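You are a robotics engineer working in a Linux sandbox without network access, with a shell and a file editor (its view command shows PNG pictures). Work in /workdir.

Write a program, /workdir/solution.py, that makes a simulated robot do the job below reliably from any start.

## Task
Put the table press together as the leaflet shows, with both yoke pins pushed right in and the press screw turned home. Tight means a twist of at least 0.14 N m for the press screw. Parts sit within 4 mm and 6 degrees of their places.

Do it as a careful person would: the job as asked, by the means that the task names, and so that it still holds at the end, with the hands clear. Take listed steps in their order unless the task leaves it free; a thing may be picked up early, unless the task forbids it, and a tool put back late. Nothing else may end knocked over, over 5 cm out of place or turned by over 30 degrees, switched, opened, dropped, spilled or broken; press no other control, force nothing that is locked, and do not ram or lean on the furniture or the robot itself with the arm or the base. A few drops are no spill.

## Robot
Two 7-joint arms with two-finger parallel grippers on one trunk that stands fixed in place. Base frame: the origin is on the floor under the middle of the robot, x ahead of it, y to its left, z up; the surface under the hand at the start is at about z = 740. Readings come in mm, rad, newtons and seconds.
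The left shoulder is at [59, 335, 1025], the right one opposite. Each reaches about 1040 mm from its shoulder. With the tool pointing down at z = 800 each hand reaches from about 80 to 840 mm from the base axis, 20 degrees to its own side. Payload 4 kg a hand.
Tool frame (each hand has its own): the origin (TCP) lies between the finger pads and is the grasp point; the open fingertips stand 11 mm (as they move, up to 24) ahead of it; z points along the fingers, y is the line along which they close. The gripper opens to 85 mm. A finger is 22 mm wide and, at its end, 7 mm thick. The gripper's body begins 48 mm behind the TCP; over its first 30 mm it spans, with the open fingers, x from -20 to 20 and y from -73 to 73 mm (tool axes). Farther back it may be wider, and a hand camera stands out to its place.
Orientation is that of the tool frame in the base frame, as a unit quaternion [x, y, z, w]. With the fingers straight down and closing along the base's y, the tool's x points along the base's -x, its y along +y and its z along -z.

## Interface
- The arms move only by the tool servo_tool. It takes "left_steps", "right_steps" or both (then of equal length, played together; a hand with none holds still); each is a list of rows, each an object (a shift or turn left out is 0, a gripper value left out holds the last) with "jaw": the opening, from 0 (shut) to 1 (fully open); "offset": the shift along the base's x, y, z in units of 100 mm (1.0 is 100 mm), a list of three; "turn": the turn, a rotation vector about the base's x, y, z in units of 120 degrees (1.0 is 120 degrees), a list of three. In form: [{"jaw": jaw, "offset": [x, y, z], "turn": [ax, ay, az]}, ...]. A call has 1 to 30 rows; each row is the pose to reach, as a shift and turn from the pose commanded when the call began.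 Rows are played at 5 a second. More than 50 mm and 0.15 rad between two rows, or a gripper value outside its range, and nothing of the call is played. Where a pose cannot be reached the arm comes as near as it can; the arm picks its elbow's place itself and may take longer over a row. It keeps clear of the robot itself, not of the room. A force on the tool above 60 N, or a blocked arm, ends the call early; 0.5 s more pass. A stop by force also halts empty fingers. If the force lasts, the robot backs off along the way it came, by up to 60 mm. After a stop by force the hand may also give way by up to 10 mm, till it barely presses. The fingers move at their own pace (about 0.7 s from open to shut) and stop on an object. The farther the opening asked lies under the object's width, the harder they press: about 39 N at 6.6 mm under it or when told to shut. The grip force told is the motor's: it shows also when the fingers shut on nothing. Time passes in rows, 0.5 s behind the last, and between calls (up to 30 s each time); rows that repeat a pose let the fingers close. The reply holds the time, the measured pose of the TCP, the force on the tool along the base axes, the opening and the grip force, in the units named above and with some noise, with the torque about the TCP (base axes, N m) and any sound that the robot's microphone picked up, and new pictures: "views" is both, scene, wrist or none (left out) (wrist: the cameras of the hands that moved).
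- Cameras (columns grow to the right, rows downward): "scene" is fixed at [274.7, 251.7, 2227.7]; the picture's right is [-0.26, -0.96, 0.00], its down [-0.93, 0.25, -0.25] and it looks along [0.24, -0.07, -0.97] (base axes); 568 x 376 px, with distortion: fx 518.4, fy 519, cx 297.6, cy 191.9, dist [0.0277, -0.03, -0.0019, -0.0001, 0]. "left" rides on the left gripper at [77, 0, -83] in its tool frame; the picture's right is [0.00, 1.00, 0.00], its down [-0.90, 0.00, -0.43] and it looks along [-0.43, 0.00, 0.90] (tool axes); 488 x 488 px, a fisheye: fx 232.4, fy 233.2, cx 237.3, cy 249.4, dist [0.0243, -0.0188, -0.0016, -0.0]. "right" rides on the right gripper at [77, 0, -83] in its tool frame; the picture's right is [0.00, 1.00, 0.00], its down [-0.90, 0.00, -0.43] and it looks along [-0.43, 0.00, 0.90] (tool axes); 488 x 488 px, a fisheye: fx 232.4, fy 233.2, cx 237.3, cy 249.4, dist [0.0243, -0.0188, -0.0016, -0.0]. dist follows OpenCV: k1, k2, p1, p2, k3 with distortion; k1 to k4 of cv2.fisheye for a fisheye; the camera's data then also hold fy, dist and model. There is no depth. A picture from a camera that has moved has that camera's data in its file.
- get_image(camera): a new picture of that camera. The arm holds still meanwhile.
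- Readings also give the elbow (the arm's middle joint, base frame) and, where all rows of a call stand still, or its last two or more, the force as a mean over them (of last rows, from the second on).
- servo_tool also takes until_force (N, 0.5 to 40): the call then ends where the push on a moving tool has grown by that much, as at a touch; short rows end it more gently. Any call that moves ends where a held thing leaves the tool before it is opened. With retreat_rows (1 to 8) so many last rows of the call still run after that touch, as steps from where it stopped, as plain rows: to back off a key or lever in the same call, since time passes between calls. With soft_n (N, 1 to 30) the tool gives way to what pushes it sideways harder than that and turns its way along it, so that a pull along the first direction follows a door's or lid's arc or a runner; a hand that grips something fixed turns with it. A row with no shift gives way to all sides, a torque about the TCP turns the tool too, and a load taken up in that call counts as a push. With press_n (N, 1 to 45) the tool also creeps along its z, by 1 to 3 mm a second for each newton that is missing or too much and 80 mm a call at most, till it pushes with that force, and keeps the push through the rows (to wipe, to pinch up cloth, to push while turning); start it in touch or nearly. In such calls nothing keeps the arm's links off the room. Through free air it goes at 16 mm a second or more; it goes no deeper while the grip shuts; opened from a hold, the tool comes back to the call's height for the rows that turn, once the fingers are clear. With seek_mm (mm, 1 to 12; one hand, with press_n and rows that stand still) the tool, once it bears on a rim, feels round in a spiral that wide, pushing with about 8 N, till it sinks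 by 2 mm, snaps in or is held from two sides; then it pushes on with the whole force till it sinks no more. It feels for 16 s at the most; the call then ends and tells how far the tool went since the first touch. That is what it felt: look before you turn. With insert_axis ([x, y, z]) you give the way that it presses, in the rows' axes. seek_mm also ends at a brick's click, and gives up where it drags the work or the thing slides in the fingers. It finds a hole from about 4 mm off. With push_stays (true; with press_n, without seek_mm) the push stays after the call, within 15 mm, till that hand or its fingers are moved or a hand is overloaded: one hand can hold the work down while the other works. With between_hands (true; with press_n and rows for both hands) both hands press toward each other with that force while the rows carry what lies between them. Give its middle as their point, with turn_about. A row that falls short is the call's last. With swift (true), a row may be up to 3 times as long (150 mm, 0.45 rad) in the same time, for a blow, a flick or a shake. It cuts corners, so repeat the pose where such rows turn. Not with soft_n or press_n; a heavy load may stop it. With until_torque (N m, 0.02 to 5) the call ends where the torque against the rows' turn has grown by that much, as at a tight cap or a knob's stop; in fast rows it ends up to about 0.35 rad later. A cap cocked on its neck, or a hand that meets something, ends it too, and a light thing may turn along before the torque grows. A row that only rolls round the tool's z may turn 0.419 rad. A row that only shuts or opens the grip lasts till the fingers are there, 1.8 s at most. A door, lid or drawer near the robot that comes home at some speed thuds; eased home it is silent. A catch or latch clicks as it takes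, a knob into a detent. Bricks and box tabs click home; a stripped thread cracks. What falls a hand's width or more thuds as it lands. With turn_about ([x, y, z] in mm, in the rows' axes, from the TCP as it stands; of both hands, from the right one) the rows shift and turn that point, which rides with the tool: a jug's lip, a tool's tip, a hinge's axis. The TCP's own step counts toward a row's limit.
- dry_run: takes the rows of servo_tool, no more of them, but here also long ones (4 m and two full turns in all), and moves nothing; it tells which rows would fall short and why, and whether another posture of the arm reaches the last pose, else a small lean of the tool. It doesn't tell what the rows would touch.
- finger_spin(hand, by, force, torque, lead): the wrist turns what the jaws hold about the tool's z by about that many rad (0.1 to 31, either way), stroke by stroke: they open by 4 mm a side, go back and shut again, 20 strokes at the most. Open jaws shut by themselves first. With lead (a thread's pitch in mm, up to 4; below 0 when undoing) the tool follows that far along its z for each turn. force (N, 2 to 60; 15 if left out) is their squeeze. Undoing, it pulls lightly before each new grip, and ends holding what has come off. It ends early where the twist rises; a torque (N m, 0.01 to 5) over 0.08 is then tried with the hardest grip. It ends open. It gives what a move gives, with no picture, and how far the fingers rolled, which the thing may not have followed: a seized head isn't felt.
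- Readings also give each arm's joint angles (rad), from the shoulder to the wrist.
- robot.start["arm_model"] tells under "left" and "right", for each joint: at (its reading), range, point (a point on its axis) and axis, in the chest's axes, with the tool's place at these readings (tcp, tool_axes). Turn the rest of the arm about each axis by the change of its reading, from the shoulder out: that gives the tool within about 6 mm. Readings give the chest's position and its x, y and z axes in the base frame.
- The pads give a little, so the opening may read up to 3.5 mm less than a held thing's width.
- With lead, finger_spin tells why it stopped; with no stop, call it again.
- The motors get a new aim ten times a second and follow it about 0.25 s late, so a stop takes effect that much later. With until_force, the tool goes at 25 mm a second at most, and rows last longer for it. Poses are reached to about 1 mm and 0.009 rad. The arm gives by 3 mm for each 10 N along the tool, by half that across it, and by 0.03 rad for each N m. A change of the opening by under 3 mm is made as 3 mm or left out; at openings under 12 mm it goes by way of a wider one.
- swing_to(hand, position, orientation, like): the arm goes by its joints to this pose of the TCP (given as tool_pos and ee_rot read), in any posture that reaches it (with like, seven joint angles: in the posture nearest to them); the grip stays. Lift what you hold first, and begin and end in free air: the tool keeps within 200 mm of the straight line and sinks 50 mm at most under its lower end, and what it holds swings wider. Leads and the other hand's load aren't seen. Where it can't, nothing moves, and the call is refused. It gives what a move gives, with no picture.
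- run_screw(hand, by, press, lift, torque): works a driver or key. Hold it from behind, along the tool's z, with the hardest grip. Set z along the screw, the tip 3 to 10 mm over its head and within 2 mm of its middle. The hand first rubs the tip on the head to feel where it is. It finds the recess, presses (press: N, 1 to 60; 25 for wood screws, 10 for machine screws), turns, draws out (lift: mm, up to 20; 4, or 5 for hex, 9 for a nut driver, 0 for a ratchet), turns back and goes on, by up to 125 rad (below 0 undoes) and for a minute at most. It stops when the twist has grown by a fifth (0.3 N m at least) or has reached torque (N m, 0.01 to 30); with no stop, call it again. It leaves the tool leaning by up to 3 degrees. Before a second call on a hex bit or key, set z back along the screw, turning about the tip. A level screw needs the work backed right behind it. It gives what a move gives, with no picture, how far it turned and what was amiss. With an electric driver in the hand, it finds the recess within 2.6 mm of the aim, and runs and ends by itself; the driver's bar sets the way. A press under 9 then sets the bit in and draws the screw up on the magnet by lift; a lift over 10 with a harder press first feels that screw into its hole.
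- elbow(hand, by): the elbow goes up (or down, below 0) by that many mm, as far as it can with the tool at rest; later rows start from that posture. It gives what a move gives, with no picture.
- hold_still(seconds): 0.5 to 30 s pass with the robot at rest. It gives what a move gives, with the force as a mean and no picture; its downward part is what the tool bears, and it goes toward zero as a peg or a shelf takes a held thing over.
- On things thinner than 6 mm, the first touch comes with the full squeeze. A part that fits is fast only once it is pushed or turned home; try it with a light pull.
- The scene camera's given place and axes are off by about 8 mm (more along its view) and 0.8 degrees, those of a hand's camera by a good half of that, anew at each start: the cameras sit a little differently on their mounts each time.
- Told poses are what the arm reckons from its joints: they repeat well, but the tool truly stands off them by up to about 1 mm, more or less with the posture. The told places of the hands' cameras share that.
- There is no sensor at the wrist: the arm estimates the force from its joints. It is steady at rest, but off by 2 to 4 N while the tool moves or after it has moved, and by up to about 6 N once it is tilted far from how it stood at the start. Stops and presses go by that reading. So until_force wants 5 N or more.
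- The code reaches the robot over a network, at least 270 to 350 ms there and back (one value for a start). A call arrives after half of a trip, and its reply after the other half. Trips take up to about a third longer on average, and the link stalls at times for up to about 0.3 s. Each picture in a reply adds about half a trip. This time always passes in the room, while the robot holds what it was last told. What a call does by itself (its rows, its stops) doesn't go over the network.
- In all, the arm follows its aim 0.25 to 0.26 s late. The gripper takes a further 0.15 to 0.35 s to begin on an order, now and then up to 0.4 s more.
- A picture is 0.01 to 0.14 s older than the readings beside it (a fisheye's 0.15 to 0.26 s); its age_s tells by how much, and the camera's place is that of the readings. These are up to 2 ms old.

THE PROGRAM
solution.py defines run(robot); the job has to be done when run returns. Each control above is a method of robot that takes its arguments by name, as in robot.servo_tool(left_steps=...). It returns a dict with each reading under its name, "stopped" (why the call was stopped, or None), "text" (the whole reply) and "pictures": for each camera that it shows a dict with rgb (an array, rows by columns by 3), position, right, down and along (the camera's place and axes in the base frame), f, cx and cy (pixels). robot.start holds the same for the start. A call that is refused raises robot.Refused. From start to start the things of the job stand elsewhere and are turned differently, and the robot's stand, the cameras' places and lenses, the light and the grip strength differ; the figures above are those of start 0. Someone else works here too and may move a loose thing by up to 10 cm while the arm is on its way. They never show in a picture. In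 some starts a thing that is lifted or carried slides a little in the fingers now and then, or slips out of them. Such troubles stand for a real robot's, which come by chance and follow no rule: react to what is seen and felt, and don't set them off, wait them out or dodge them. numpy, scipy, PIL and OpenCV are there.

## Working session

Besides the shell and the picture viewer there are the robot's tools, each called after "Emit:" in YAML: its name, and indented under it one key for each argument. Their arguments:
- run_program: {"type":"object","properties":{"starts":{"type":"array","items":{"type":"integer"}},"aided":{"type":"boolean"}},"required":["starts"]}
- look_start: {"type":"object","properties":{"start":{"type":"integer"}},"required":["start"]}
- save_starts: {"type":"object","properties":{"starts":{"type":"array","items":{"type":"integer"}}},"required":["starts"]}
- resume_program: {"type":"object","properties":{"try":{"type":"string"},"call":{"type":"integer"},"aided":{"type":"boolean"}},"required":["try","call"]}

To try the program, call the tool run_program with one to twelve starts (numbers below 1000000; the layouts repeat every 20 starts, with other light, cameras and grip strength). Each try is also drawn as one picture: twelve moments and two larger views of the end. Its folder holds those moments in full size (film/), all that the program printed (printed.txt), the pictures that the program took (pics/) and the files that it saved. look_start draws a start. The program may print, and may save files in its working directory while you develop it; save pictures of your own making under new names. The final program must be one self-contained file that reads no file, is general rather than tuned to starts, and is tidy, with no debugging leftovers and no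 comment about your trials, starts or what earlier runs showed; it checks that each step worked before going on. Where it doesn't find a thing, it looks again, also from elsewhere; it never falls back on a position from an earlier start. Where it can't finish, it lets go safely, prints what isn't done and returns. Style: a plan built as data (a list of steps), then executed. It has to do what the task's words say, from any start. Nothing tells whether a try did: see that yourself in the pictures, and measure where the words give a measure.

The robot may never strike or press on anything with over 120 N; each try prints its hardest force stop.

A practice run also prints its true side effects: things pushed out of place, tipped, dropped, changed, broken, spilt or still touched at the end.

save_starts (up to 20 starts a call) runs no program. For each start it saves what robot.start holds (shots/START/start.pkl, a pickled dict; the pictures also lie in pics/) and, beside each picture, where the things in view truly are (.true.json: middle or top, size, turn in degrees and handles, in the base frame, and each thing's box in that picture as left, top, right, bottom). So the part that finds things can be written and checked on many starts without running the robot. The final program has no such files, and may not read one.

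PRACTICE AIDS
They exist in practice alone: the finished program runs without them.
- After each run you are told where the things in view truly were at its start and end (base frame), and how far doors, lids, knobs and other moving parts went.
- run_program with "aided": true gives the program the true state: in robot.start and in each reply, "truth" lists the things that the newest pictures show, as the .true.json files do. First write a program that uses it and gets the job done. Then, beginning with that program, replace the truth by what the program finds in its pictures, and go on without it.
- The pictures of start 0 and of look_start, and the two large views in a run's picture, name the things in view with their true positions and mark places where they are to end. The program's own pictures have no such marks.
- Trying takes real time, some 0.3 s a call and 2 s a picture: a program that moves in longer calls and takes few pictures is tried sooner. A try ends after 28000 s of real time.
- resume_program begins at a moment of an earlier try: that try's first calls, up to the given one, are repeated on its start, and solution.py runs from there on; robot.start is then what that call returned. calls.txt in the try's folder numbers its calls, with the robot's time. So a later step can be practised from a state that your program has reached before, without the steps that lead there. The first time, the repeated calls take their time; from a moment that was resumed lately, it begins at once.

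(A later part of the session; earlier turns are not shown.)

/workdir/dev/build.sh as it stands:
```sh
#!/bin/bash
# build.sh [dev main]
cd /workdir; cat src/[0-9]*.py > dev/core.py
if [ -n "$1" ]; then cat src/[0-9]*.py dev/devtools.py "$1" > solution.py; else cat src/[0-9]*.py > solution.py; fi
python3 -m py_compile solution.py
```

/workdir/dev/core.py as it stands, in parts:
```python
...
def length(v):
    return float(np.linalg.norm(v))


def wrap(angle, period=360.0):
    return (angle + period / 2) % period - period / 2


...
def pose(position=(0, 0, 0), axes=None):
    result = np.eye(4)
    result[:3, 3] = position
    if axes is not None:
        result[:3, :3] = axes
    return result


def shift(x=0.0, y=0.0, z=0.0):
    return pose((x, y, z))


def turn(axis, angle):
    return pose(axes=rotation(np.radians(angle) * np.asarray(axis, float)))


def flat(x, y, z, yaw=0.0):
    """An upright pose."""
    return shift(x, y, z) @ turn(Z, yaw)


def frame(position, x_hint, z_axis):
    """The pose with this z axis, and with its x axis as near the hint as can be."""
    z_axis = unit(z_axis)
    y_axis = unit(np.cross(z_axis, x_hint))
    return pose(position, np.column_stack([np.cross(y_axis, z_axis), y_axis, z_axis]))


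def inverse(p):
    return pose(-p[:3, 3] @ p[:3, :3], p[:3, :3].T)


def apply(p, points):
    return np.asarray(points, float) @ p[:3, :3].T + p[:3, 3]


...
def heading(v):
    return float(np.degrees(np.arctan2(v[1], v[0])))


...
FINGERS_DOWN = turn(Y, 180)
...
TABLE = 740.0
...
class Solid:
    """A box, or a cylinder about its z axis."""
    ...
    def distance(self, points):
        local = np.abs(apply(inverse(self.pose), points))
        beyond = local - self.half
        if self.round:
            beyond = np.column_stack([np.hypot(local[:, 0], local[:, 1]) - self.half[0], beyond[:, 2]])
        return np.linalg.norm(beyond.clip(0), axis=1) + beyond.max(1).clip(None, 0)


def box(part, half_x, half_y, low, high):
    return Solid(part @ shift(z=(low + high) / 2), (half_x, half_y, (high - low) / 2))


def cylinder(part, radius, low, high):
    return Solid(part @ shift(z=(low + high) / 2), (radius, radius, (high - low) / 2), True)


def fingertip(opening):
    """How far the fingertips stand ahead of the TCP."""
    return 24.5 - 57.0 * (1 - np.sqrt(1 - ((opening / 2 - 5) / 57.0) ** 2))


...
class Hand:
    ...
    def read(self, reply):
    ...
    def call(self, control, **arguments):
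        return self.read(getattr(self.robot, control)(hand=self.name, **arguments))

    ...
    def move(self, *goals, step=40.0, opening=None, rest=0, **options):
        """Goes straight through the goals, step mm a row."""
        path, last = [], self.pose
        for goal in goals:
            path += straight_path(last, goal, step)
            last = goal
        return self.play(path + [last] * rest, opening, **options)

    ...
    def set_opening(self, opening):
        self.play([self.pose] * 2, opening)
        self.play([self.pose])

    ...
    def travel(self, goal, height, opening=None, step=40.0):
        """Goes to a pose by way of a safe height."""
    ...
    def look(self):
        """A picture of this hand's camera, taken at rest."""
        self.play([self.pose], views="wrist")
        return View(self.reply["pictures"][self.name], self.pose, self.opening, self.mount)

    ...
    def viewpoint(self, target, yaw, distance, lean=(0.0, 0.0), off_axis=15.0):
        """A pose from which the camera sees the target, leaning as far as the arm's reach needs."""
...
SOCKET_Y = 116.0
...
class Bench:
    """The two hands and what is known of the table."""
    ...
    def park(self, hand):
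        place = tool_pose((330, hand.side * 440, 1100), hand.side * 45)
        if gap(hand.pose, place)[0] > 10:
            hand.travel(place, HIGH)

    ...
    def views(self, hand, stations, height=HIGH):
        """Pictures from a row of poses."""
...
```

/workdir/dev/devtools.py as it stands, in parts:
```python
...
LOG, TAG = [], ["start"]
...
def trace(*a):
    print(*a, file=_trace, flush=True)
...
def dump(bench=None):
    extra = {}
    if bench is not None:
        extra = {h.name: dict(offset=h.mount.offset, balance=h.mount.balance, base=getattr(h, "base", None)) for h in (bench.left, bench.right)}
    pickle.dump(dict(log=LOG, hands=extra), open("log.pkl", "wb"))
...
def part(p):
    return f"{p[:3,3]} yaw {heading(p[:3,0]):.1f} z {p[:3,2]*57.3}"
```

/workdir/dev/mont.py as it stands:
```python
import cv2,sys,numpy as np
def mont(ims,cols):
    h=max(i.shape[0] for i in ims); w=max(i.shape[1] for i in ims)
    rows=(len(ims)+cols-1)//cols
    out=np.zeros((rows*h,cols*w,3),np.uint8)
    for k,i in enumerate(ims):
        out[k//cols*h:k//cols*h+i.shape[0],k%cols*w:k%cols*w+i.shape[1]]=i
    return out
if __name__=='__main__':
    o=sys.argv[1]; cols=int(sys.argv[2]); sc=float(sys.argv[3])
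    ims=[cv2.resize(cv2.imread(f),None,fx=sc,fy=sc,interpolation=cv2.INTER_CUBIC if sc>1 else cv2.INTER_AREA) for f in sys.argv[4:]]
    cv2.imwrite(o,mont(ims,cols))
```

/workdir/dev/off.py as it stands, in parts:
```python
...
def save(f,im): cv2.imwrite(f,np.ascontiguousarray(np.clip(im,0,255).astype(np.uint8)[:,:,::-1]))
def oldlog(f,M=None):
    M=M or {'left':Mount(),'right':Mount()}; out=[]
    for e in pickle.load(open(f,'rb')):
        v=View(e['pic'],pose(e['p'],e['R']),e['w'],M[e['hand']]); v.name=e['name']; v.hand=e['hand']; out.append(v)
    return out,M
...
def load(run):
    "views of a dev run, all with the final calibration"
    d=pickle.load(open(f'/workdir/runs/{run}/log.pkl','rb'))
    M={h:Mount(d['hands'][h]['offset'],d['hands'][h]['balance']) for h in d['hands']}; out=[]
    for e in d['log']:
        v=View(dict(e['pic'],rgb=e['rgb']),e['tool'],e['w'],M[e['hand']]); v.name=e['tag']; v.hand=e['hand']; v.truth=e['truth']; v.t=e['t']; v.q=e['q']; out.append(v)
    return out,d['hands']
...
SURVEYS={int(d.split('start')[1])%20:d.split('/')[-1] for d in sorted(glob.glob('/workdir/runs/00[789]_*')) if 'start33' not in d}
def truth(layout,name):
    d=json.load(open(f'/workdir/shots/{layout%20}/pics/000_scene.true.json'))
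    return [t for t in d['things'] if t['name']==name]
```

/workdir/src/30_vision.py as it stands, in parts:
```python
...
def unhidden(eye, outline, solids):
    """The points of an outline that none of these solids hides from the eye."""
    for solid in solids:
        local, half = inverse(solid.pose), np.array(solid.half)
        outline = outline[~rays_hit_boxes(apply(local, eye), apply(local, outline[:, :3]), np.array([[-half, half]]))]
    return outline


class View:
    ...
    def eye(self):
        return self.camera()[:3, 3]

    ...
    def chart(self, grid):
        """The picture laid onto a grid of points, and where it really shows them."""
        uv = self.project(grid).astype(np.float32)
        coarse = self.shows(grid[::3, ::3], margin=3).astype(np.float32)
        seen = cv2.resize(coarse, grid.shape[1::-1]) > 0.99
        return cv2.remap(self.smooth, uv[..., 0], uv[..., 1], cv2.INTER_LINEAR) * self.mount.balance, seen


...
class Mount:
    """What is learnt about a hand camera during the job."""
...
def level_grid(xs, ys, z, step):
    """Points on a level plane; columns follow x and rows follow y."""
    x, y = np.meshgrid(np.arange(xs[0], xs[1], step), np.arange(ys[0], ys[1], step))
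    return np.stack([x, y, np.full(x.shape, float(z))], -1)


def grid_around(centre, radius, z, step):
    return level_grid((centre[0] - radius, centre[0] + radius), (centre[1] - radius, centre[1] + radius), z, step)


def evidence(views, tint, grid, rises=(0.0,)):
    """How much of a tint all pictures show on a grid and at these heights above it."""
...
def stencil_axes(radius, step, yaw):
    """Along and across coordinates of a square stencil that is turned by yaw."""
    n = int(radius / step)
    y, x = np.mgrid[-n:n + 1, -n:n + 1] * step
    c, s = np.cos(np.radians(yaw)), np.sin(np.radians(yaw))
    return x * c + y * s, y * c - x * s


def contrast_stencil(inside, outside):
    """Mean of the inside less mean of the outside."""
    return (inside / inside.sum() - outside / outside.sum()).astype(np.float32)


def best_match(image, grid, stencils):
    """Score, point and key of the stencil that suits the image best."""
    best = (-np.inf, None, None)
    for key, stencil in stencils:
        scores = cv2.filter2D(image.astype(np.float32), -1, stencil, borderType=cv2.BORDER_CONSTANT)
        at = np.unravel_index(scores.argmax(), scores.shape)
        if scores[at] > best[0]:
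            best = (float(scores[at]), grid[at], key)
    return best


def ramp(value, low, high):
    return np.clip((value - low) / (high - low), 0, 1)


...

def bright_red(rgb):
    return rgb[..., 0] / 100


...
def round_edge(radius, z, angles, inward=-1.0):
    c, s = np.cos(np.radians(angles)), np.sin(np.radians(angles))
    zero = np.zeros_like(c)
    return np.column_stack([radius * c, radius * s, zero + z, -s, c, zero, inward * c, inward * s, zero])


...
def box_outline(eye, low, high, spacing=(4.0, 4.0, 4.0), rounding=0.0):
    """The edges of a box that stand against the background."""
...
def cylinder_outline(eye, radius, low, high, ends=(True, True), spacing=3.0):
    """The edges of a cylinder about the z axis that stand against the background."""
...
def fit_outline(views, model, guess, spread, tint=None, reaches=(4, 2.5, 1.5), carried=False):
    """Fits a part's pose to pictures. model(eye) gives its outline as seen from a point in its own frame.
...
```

```bash
cd /workdir; cat >> src/60_parts.py <<'E'


HOOP_INNER, HOOP_OUTER, HOOP_HEIGHT = 59.0, 78.0, 19.0      # its frame lies on its top


def hoop_outline(eye):
    return np.vstack([round_edge(HOOP_INNER, 0, np.arange(0, 360, 4), inward=1.0),
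                      cylinder_outline(eye, HOOP_OUTER, -HOOP_HEIGHT, 0, spacing=6.0)])


def find_hoop(views, area, top=TABLE + HOOP_HEIGHT):
    """The hoop's pose, by the step from its shaded inside to its rim all round."""
    grid = level_grid(*area, top, 2.5)
    light, grey = evidence(views, lightness, grid), evidence(views, greyness, grid)
    along, across = stencil_axes(80, 2.5, 0)
    radius, sector = np.hypot(along, across), np.degrees(np.arctan2(across, along)) // 45 % 8
    rim, shade = (radius > 61) & (radius < 72), (radius > 49) & (radius < 57)
    steps = np.sort([filtered(light, contrast_stencil(rim & (sector == k), shade & (sector == k))) for k in range(8)], 0)
    scores = steps[1:4].mean(0) * filtered(grey, rim / rim.sum()) ** 2
    at = np.unravel_index(scores.argmax(), scores.shape)
    fit = fit_outline(views, hoop_outline, pose(grid[at]), (4, 4, 0, 0, 0, 0))
    return scores[at], fit


PLATE_RADIUS, PLATE_THICK, POST_RADIUS, PLATE_HEIGHT = 55.0, 11.0, 11.0, 93.0       # its frame lies on its underside


def plate_outline(eye):
    return np.vstack([cylinder_outline(eye, PLATE_RADIUS, 0, PLATE_THICK, spacing=5.0),
                      round_edge(POST_RADIUS, PLATE_HEIGHT, np.arange(0, 360, 10))])


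def find_plate(views, area, bottom=TABLE):
    grid = level_grid(*area, bottom + PLATE_THICK, 2.5)
    radius = np.hypot(*stencil_axes(75, 2.5, 0))
    disc = contrast_stencil((radius > 25) & (radius < 53), (radius > 60) & (radius < 75))
    score, point, _ = best_match(evidence(views, oakness, grid), grid, [(0, disc)])
    fit = fit_outline(views, plate_outline, pose(point - PLATE_THICK * Z), (4, 4, 0, 0, 0, 0))
    return score, fit


BAR_HALF, BAR_SIDE, NUT_RADIUS = 126.0, 22.0, 17.0          # the yoke's frame lies on its nut, y along the bar
LEG_HALF, YOKE_HEIGHT = (6.0, 10.0), 176.0
YOKE_STAND_TOP = TABLE + 181.5


def yoke_outline(eye, shown=140.0):
    half = BAR_SIDE / 2
    bar = box_outline(eye, (-half, -BAR_HALF, -BAR_SIDE), (half, BAR_HALF, 0), (1.5, 6, 3))
    edges = [bar[np.abs(bar[:, 1]) > NUT_RADIUS + 4]]
    for side in (1, -1):
        middle = side * SOCKET_Y * Y
        leg = box_outline(eye, middle - (*LEG_HALF, YOKE_HEIGHT), middle + (*LEG_HALF, -BAR_SIDE), (1, 1.5, 6))
        leg = leg[(leg[:, 2] > -shown) & (leg[:, 2] < -BAR_SIDE - 1)]
        edges.append(unhidden(eye, leg, [box(np.eye(4), half + 1, BAR_HALF + 1, -BAR_SIDE, 1)]))
    return np.vstack(edges)


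def nut_outline(eye):
    return np.vstack([round_edge(NUT_RADIUS, 0, np.arange(0, 360, 10)), round_edge(6.5, 0, np.arange(0, 360, 15), 1.0)])


def find_yoke(views, area):
    grid = level_grid(*area, YOKE_STAND_TOP, 2.5)
    stencils = []
    for yaw in range(0, 180, 2):
        across, along = np.abs(stencil_axes(150, 2.5, yaw))
        bar = (across < 11) & (along > NUT_RADIUS) & (along < BAR_HALF)
        stencils.append((yaw, contrast_stencil(bar, (across < 24) & (along < BAR_HALF + 20) & ~bar)))
    score, point, yaw = best_match(evidence(views, greenness, grid, (-2, -18)), grid, stencils)
    fit = fit_outline(views, yoke_outline, flat(*point, yaw), (4, 4, 1, 0.3, 1, 2), greenness)
    return score, fit


# A pin's frame lies where handle and shaft meet, z toward the tip.
PIN_HANDLE, PIN_SHAFT = (8.0, 40.0), (4.0, 32.0)            # radius and length
PIN_IN_TRAY = TABLE + 18.0


def pin_outline(eye):
    handle = cylinder_outline(eye, PIN_HANDLE[0], -PIN_HANDLE[1], 0, spacing=2.0)
    shaft = cylinder_outline(eye, PIN_SHAFT[0], 0, PIN_SHAFT[1], (False, True), spacing=2.0)
    return np.vstack([handle[(handle[:, 2] < -0.1) | (eye[2] < 0)],
                      unhidden(eye, shaft, [cylinder(np.eye(4), PIN_HANDLE[0], -PIN_HANDLE[1], 0)])])


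def find_pins(views, area, height=PIN_IN_TRAY):
    grid = level_grid(*area, height + 2, 2.0)
    black = evidence(views, blackness, grid)
    steel = evidence(views, steeliness, grid)
    stencils = []
    for yaw in range(0, 360, 6):
        along, across = stencil_axes(52, 2.0, yaw)
        across = np.abs(across)
        handle, shaft = (across < 7) & (along > -39) & (along < -1), (across < 3) & (along > 3) & (along < 30)
        around = (across < 15) & (along > -47) & (along < 8) & ((across > 9) | (along < -41) | (along > 1))
        stencils.append((yaw, contrast_stencil(handle, around), shaft / shaft.sum()))
    scores = np.array([filtered(black, dark) * (0.7 + 0.3 * filtered(steel, bright)) for _, dark, bright in stencils])
    out = []
    for _ in range(3):
        k, *at = np.unravel_index(scores.argmax(), scores.shape)
        point, score = grid[tuple(at)], scores[(k, *at)]
        guess = frame((*point[:2], height), Z, turn(Z, stencils[k][0])[:3, 0])
        out.append((score, fit_outline(views, pin_outline, guess, (0, 3, 3, 5, 0, 0))))
        scores[:, Solid(guess @ shift(z=-20), (20, 14, 50)).distance(grid.reshape(-1, 3)).reshape(grid.shape[:2]) < 0] = 0
    return out
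E
python3 - <<'E'
s=open('src/30_vision.py').read()
s=s.replace('''def best_match(''','''def filtered(image, stencil):
    return cv2.filter2D(image.astype(np.float32), -1, stencil.astype(np.float32), borderType=cv2.BORDER_CONSTANT)


def best_match(''')
s=s.replace("scores = cv2.filter2D(image.astype(np.float32), -1, stencil, borderType=cv2.BORDER_CONSTANT)","scores = filtered(image, stencil)")
s=s.replace("return (inside / inside.sum() - outside / outside.sum()).astype(np.float32)","return inside / inside.sum() - outside / outside.sum()")
s=s.replace('''def bright_red(''','''def lightness(rgb):
    return np.log((rgb.mean(-1) + 10) / 160)


def greyness(rgb):
    return ramp(np.ptp(rgb, axis=-1) / (rgb.max(-1) + 30), 0.2, 0.1)


def blackness(rgb):
    return ramp(rgb.mean(-1), 125, 65) * ramp((rgb[..., 0] - rgb[..., 2]) / (rgb[..., 0] + 20), 0.18, 0.08)


def steeliness(rgb):
    return greyness(rgb) * ramp(rgb.mean(-1), 60, 130)


def bright_red(''')
open('src/30_vision.py','w').write(s)
E
dev/build.sh; cat > /tmp/a.py <<'E'
import sys; sys.path.insert(0,'/workdir/dev')
from off import *
print(truth(0,'pressing plate'),truth(0,'top hoop'))
f2=lambda s,f: f"{s:.2f} {f.share:.2f}"
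for L in sorted(SURVEYS):
    vs,H=load(SURVEYS[L]); t0=time.time()
    lv=[v for v in vs if v.hand=='left' and v.name=='survey']; rv=[v for v in vs if v.hand=='right' and v.name=='survey']
    A=((200,940),(-100,820)); B=((200,940),(-560,100))
    s,f=find_hoop(lv,A); o=f"{L} hoop {f2(s,f)} {(f.pose[:3,3]-truth(L,'top hoop')[0]['centre'])[:2].round(1)}"
    s,f=find_plate(lv,A); o+=f" plate {f2(s,f)} {(f.pose[:3,3]-truth(L,'pressing plate')[0]['centre'])[:2].round(1)}"
    s,f=find_yoke(rv,B); o+=f" yoke {f2(s,f)} {f.pose[:3,3].round(1)} {wrap(heading(f.pose[:3,1]),180):.0f}"
    T=truth(L,'yoke pin')
    for s,f in find_pins(rv,B):
        c=apply(f.pose,[0,0,-4]); t=min(T,key=lambda t:length(c-t['centre']))
        o+=f" pin {f2(s,f)} {(c-t['centre'])[:2].round(0)} {wrap(heading(f.pose[:3,2])-t['yaw']-90):.0f}"
    print(o,round(time.time()-t0,1))
E
python3 /tmp/a.py
```

```text
[{'name': 'pressing plate', 'centre': [740.0, 600.0, 787.0], 'size': [110.0, 110.0, 93.0], 'yaw': 110.0, 'tilt': 0, 'foot_top_z': [740.0, 833.0], 'box': [119, 185, 159, 223]}] [{'name': 'top hoop', 'centre': [532.0, 543.0, 749.0], 'size': [156.0, 156.0, 19.0], 'yaw': 179.0, 'tilt': 0, 'foot_top_z': [740.0, 759.0], 'box': [144, 240, 202, 297]}]
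0 hoop 0.42 0.85 [1.2 0.5] plate 0.71 0.60 [1.9 0.3] yoke 0.38 0.81 [ 603.2 -348.4  922.3] 16 pin 0.65 0.45 [-30.   1.] -176 pin 0.63 0.50 [-32.   2.] 177 pin 0.45 0.32 [-332. -172.] 63 2.5
1 hoop 0.24 0.87 [0.9 2.3] plate 0.57 0.73 [-0.1  1.5] yoke 0.53 0.92 [ 542.7 -282.5  922.4] -12 pin 0.70 0.63 [-33.  -1.] -179 pin 0.68 0.55 [-34.  -1.] -180 pin 0.45 0.34 [152. 228.] 8 2.5
2 hoop 0.52 0.86 [-1.3  0.5] plate 0.61 0.63 [-1.3  2.3] yoke 0.33 0.93 [ 532.7 -363.4  921.8] 9 pin 0.66 0.70 [-3.  2.] 2 pin 0.53 0.56 [-33.   1.] -180 pin 0.46 0.24 [-121.  304.] 3 2.3
3 hoop 0.34 0.89 [-0.3 -2.3] plate 0.69 0.78 [-0.4  1.1] yoke 0.53 0.66 [ 641.4 -258.6  921.2] -6 pin 0.66 0.52 [-31.  -1.] 178 pin 0.64 0.53 [-33.  -1.] 178 pin 0.45 0.24 [-334. -250.] -97 2.4
4 hoop 0.30 0.94 [-2.  -0.1] plate 0.43 0.72 [-2.1  0.8] yoke 0.57 0.92 [ 516.3 -237.6  921.8] -13 pin 0.73 0.60 [-33.  -5.] 179 pin 0.67 0.57 [-32.  -4.] 179 pin 0.45 0.23 [-130. -100.] -177 2.4
5 hoop 0.58 0.80 [ 0.2 -1.3] plate 0.58 0.72 [ 0.2 -0.2] yoke 0.37 0.96 [ 538.6 -383.7  921.8] -4 pin 0.64 0.52 [-35.   8.] 176 pin 0.62 0.56 [-36.   5.] -179 pin 0.45 0.25 [-185. -140.] -86 2.3
6 hoop 0.26 0.94 [1.6 1.7] plate 0.58 0.62 [0.1 0.5] yoke 0.56 0.89 [ 530.2 -255.6  921.3] 16 pin 0.77 0.59 [-31.  11.] -179 pin 0.74 0.67 [-32.  11.] 180 pin 0.52 0.31 [-245. -282.] -76 2.3
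7 hoop 0.22 0.88 [ 1.4 -0.5] plate 0.58 0.73 [1.6 0.8] yoke 0.47 0.84 [ 656.7 -291.5  921.7] 2 pin 0.50 0.21 [ 399. -222.] 117 pin 0.49 0.58 [-31.  13.] -178 pin 0.46 0.31 [-308. -227.] -66 2.3
8 hoop 0.42 0.84 [1.  1.2] plate 0.62 0.71 [0.6 1.4] yoke 0.23 0.05 [ 497.  -305.2  921.4] -87 pin 0.65 0.78 [-1.  1.] 0 pin 0.57 0.76 [0. 1.] 0 pin 0.48 0.07 [ 192. -224.] 132 2.2
9 hoop 0.37 0.95 [ 0.6 -0.2] plate 0.63 0.77 [ 0.7 -0.3] yoke 0.33 0.75 [ 466.  -392.9  920.5] -9 pin 0.65 0.65 [-2. -0.] -1 pin 0.64 0.70 [ 3. -2.] -0 pin 0.47 0.35 [ 137. -259.] 86 2.2
10 hoop 0.42 0.84 [ 2.1 -1.7] plate 0.65 0.77 [ 2.  -0.7] yoke 0.30 0.93 [ 456.1 -335.   921.3] -3 pin 0.58 0.67 [-31.  -6.] -180 pin 0.50 0.71 [-30.  -6.] -179 pin 0.49 0.22 [ -33. -183.] 27 2.2
11 hoop 0.32 0.92 [ 1.4 -1.1] plate 0.56 0.75 [ 0.7 -1.1] yoke 0.48 0.81 [ 566.9 -285.5  921.8] 18 pin 0.74 0.40 [-31.   6.] 179 pin 0.69 0.56 [-31.   8.] 178 pin 0.44 0.16 [-261. -257.] -85 2.2
12 hoop 0.31 0.87 [-0.7 -0.2] plate 0.67 0.74 [-0.3  1.7] yoke 0.31 0.86 [ 597.4 -397.9  921.5] -14 pin 0.60 0.58 [-32.   7.] -180 pin 0.57 0.60 [-32.   8.] 180 pin 0.44 0.24 [-328. -114.] 66 2.3
14 hoop 0.32 0.83 [-0.3 -0.8] plate 0.68 0.77 [-0.6  0.7] yoke 0.27 0.91 [ 612.4 -373.2  922. ] -8 pin 0.62 0.66 [-33.  -0.] 179 pin 0.52 0.75 [-0. -0.] 1 pin 0.42 0.24 [-333.  322.] 11 2.3
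15 hoop 0.32 0.90 [ 2.4 -0.2] plate 0.63 0.67 [ 0.5 -0.5] yoke 0.40 0.96 [ 617.9 -349.2  921.7] -2 pin 0.74 0.76 [2. 0.] -2 pin 0.64 0.60 [-27. -16.] 180 pin 0.41 0.17 [-132.  271.] -29 2.2
16 hoop 0.30 0.91 [-0.6  0.7] plate 0.51 0.68 [-0.9  0.9] yoke 0.35 0.89 [ 518.1 -328.8  921.9] -5 pin 0.69 0.56 [-32.   8.] -180 pin 0.62 0.54 [-32.   8.] 179 pin 0.41 0.11 [-114. -229.] 53 2.2
17 hoop 0.39 0.88 [-0.6 -1.5] plate 0.47 0.78 [-1.  -0.7] yoke 0.30 0.36 [ 527.1 -398.1  921.6] 4 pin 0.57 0.64 [-3.  0.] -1 pin 0.52 0.61 [-1. -1.] -1 pin 0.51 0.29 [ 217. -205.] -91 2.1
18 hoop 0.39 0.90 [ 1.5 -0.1] plate 0.61 0.71 [-0.5 -0.1] yoke 0.35 0.93 [ 444.8 -357.7  921.5] -2 pin 0.67 0.58 [-30.  13.] 179 pin 0.66 0.57 [-30.  14.] 179 pin 0.55 0.31 [-167. -257.] 59 2.3
19 hoop 0.31 0.83 [1.2 0.3] plate 0.37 0.71 [0.7 1.1] yoke 0.42 0.88 [ 491.1 -295.3  921.4] 7 pin 0.71 0.59 [-31.   5.] -180 pin 0.67 0.59 [-31.   5.] -179 pin 0.46 0.16 [ -96. -291.] 19 2.3
```

```bash
cd /workdir; cat > /tmp/a.py <<'E'
import sys; sys.path.insert(0,'/workdir/dev')
from off import *
ims=[]
for L in (0,1,7,12,17):
    vs,H=load(SURVEYS[L]); T=truth(L,'yoke pin'); c=np.mean([t['centre'] for t in T],0)
    for v in (vs[9],vs[12]):
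        ims.append(v.chart(grid_around(c,65,759,.4))[0].clip(0,255).astype(np.uint8))
M={h:Mount(*x) for h,x in pickle.load(open('/workdir/dev/mount2.pkl','rb')).items()}
vs,_=oldlog('/workdir/runs/005_start2/log.pkl',M); T=truth(2,'yoke pin'); c=np.mean([t['centre'] for t in T],0)
for i in (9,11,12,13,14): ims.append(vs[i].chart(grid_around(c,65,759,.4))[0].clip(0,255).astype(np.uint8))
save('/workdir/v/a.png',mont(ims,5))
E
python3 /tmp/a.py
```

```text
(no output)
```

View /workdir/v/a.png

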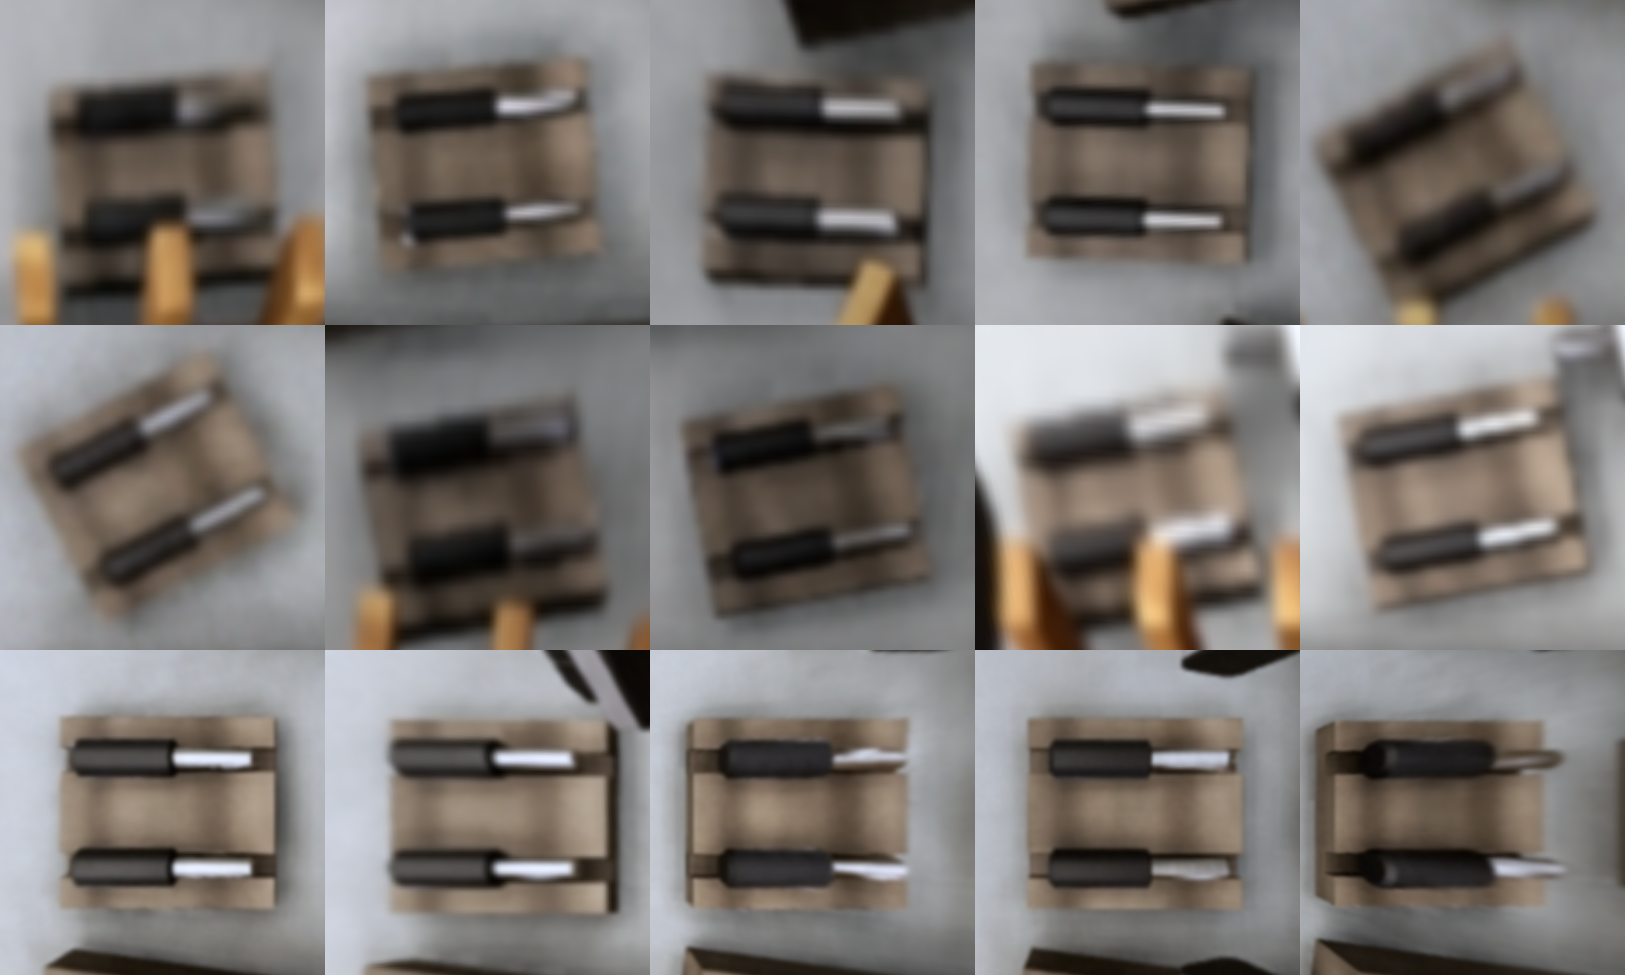

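```bash
cd /workdir; tail -n 2 runs/012_start25/calls.txt runs/012_start21/calls.txt; cat > dev/embed.py <<'E'
"embed.py run... : prints a literal with the state of these runs (keyed by the start's first left joint reading order)"
import sys,pickle,base64,zlib
out={}
for run in sys.argv[1:]:
    d=pickle.load(open(f'/workdir/runs/{run}/log.pkl','rb')); L=int(run.split('start')[1])%20
    st=pickle.load(open(f'/workdir/shots/{L}/start.pkl','rb'))
    out[run]=dict(hands=d['hands'],start={k:st[k] for k in ('arm_model','chest position','chest axes')})
print('STATE = pickle.loads(__import__("zlib").decompress(__import__("base64").b64decode("%s")))'%base64.b64encode(zlib.compress(pickle.dumps(out))).decode())
E
cat >> dev/devtools.py <<'E'
def restore(robot, run):
    s = STATE[run]
    trace("start keys", [k for k in robot.start if "arm" in k or "chest" in k])
    for k, v in s["start"].items():
        robot.start.setdefault(k, v)
    bench = Bench(robot)
    for h in (bench.left, bench.right):
        d = s["hands"][h.name]; h.mount.offset, h.mount.balance, h.base = d["offset"], d["balance"], d["base"]
    bench.base = bench.left.base
    return bench
def side_look(bench, h, target, yaw, dist, tilt):
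    return bench.views(h, [h.viewpoint(np.array(target, float), yaw, dist, tilt * turn(Z, yaw)[:2, 0])], 1000)[0]
E
cat > /tmp/body.py <<'E'

def run(robot):
    bench = restore(robot, RUN)
    L, R = bench.left, bench.right
    try:
        b = bench.base[:3, 3]
        TAG[0] = "survey"
        vs = bench.views(L, [L.viewpoint(np.array([b[0] + dx, b[1] + dy, TABLE]), 90, 380, off_axis=20) for dx, dy in ((200, 100), (200, 420), (-40, 420))])
        A = ((200, 940), (-100, 820))
        hoop, plate = find_hoop(vs, A)[1].pose, find_plate(vs, A)[1].pose
        trace(part(hoop), part(plate))
        # hoop
        hold = shift(-68.5, 0, -9 + fingertip(19)) @ turn(Z, 90) @ FINGERS_DOWN
        TAG[0] = "hoop pre"
        L.travel(shift(z=50) @ hoop @ hold, 1000, opening=36)
        f = fit_outline([L.look()], hoop_outline, hoop, (3, 3, 0, 0, 0, 0)); trace("refit", f.share, f.count, part(f.pose)); hoop = f.pose
        r = L.move(shift(z=15) @ hoop @ hold, hoop @ hold, step=10, until_force=8)
        L.set_opening(0); L.call("hold_still", seconds=1); f0, m0 = L.force, L.moment
        trace("grip", r, L.opening, L.force)
        held = inverse(L.pose) @ hoop
        L.move(shift(z=30) @ L.pose, step=10); L.call("hold_still", seconds=1)
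        trace("lifted", L.opening, L.force - f0, L.moment - m0)
        TAG[0] = "hoop lifted"
        f = fit_outline([L.look()], hoop_outline, held, (2, 2, 2, 3, 3, 0), carried=True); trace("inhand", f.share, f.count, part(L.pose @ f.pose), part(L.pose @ held))
        seat = pose(L.base[:3, 3] + (100 - 21.6 + 3) * Z)
        L.travel(shift(z=150) @ seat @ inverse(held), 1000)
        TAG[0] = "hoop under"
        side_look(bench, R, seat[:3, 3] + 140 * Z, 20, 200, 75); LOG[-1]["truth"] = L.pose @ held
        bench.park(R)
        L.move(shift(z=30) @ seat @ inverse(held))
        TAG[0] = "hoop hover"
        f = fit_outline([L.look()], hoop_outline, held, (2, 2, 2, 3, 3, 0), carried=True); trace("inhand", f.share, f.count, part(L.pose @ f.pose), part(L.pose @ held))
        now = L.pose @ f.pose
        held = inverse(L.pose) @ frame(now[:3, 3], X, now[:3, 2])
        def peck(dx, dy):
            L.move(shift(z=seat[2, 3] + 20 - (L.pose @ held)[2, 3]) @ L.pose, shift(dx, dy, 20) @ seat @ inverse(held))
            L.move(shift(dx, dy, 9) @ seat @ inverse(held), step=2.5, until_force=6)
            return float(round((L.pose @ held)[2, 3] - seat[2, 3], 1))
        for d in (0, 1, -1, 2, -2, 3, -3):
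            trace("peck", d, peck(d, 0), peck(0, d))
        peck(0, 0)
        r = L.move(shift(z=-5) @ seat @ inverse(held), step=2.5, until_force=8, soft_n=3)
        trace("down", str(r)[:40], part(L.pose @ held), L.force)
        TAG[0] = "hoop on"; L.look()
        L.set_opening(34); L.move(shift(z=50) @ L.pose)
        vs = [L.look()] + bench.views(L, [L.viewpoint(seat[:3, 3], 0, 200, (25, 0))], 0)
        f = fit_outline(vs, hoop_outline, seat, (3, 3, 4, 3, 3, 0)); trace("seated", f.share, f.count, part(f.pose), part(seat))
        TAG[0] = "plate side"
        side_look(bench, L, plate[:3, 3] + 20 * Z, -90, 200, 45)
    except Exception:
        traceback.print_exc()
    dump(bench)
E
(python3 dev/embed.py 012_start25 012_start21; echo 'RUN = "012_start25"'; cat /tmp/body.py) > dev/m_hoop.py; dev/build.sh dev/m_hoop.py
```

```text
==> runs/012_start25/calls.txt <==
379 711.3 s servo_tool
380 712.4 s servo_tool

==> runs/012_start21/calls.txt <==
402 705.9 s servo_tool
403 706.9 s servo_tool
```

Emit:
resume_program:
  try: "012_start25"
  call: 380

```text
start 25: the program ran to its end; ended at 832 s after 62 calls; force stops 0; side effects: none; picture: runs/013_start25/film.png
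truly, at the start (base frame, mm): oak stave middle [369.0, 266.0, 796.0], turned -88.0 degrees; oak stave middle [411.0, 267.0, 796.0], turned -88.0 degrees; oak stave middle [453.0, 269.0, 796.0], turned -88.0 degrees; oak stave middle [495.0, 271.0, 796.0], turned -88.0 degrees; oak stave middle [537.0, 273.0, 796.0], turned -88.0 degrees; oak stave middle [579.0, 274.0, 796.0], turned -88.0 degrees; oak stave middle [417.0, -141.0, 796.0], turned -95.0 degrees; oak stave middle [459.0, -145.0, 796.0], turned -95.0 degrees; oak stave middle [501.0, -148.0, 796.0], turned -95.0 degrees; oak stave middle [543.0, -152.0, 796.0], turned -95.0 degrees; oak stave middle [585.0, -155.0, 796.0], turned -95.0 degrees; oak stave middle [626.0, -159.0, 796.0], turned -95.0 degrees; yoke pin middle [400.0, -238.0, 758.0], turned -99.0 degrees; yoke pin middle [393.0, -281.0, 758.0], turned -99.0 degrees; top hoop middle [552.0, 440.0, 749.0], turned 160.0 degrees; pressing plate middle [626.0, 77.0, 787.0], turned 104.0 degrees
truly, at the end (base frame, mm): oak stave middle [426.0, 70.0, 835.0], turned -90.0 degrees; oak stave middle [435.0, 102.0, 835.0], turned -120.0 degrees; oak stave middle [458.0, 126.0, 835.0], turned -150.0 degrees; oak stave middle [490.0, 134.0, 835.0], turned 0.0 degrees; oak stave middle [522.0, 126.0, 835.0], turned -30.0 degrees; oak stave middle [546.0, 102.0, 835.0], turned -60.0 degrees; oak stave middle [435.0, 39.0, 835.0], turned 120.0 degrees; oak stave middle [458.0, 15.0, 835.0], turned 149.0 degrees; oak stave middle [490.0, 6.0, 835.0], turned 179.0 degrees; oak stave middle [522.0, 15.0, 835.0], turned -151.0 degrees; oak stave middle [545.0, 38.0, 835.0], turned 59.0 degrees; oak stave middle [554.0, 70.0, 835.0], turned 90.0 degrees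; yoke pin middle [400.0, -238.0, 758.0], turned -99.0 degrees; yoke pin middle [393.0, -281.0, 758.0], turned -99.0 degrees; top hoop middle [491.0, 70.0, 879.0], turned 159.0 degrees; pressing plate middle [626.0, 77.0, 787.0], turned 104.0 degrees
```

```bash
cd /workdir; ls runs | tail -1; cat runs/013*/trace.txt
```

```text
013_start25
start keys ['chest position', 'chest axes', 'arm_model']
   look#0 survey left t=718
   look#1 survey left t=722
   look#2 survey left t=726
[552.32 438.71 759.  ] yaw 0.0 z [ 0.   0.  57.3] [626.53  76.26 740.  ] yaw 0.0 z [ 0.   0.  57.3]
   look#3 hoop pre left t=730
refit 0.644927536231884 89 [550.96 439.21 759.  ] yaw 0.0 z [ 0.   0.  57.3]
grip None 18.9 [ 0.8 -2.7  2.5]
lifted 18.9 [-0.6  0.2 -6. ] [-0.01 -0.08  0.  ]
   look#4 hoop lifted left t=742
inhand 0.7570093457943925 81 [551.1  438.65 787.27] yaw 0.0 z [-1.21 -0.28 57.29] [551.01 439.55 789.48] yaw 0.0 z [-0.57  0.24 57.3 ]
   look#5 hoop under right t=751
   look#6 hoop hover left t=758
inhand 0.7102803738317757 76 [489.76  70.08 916.75] yaw 0.2 z [-0.28 -1.   57.29] [489.79  70.88 918.51] yaw 0.2 z [ 0.24  0.08 57.3 ]
peck 0 9.1 8.4
peck 1 8.9 8.9
peck -1 9.1 8.8
peck 2 9.2 9.9
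peck -2 9.2 8.3
peck 3 9.9 9.1
peck -3 9.6 9.0
down stopped in row 6 (left hand): the force  [491.55  70.09 888.27] yaw -0.2 z [ 0.04 -0.03 57.3 ] [ 0.5 -2.9  0.8]
   look#7 hoop on left t=809
   look#8 hoop on left t=814
   look#9 hoop on left t=819
seated 0.6401273885350318 201 [491.22  69.61 886.47] yaw -0.0 z [-1.63 -0.97 57.27] [489.6  70.2 888. ] yaw 0.0 z [ 0.   0.  57.3]
   look#10 plate side left t=832
```

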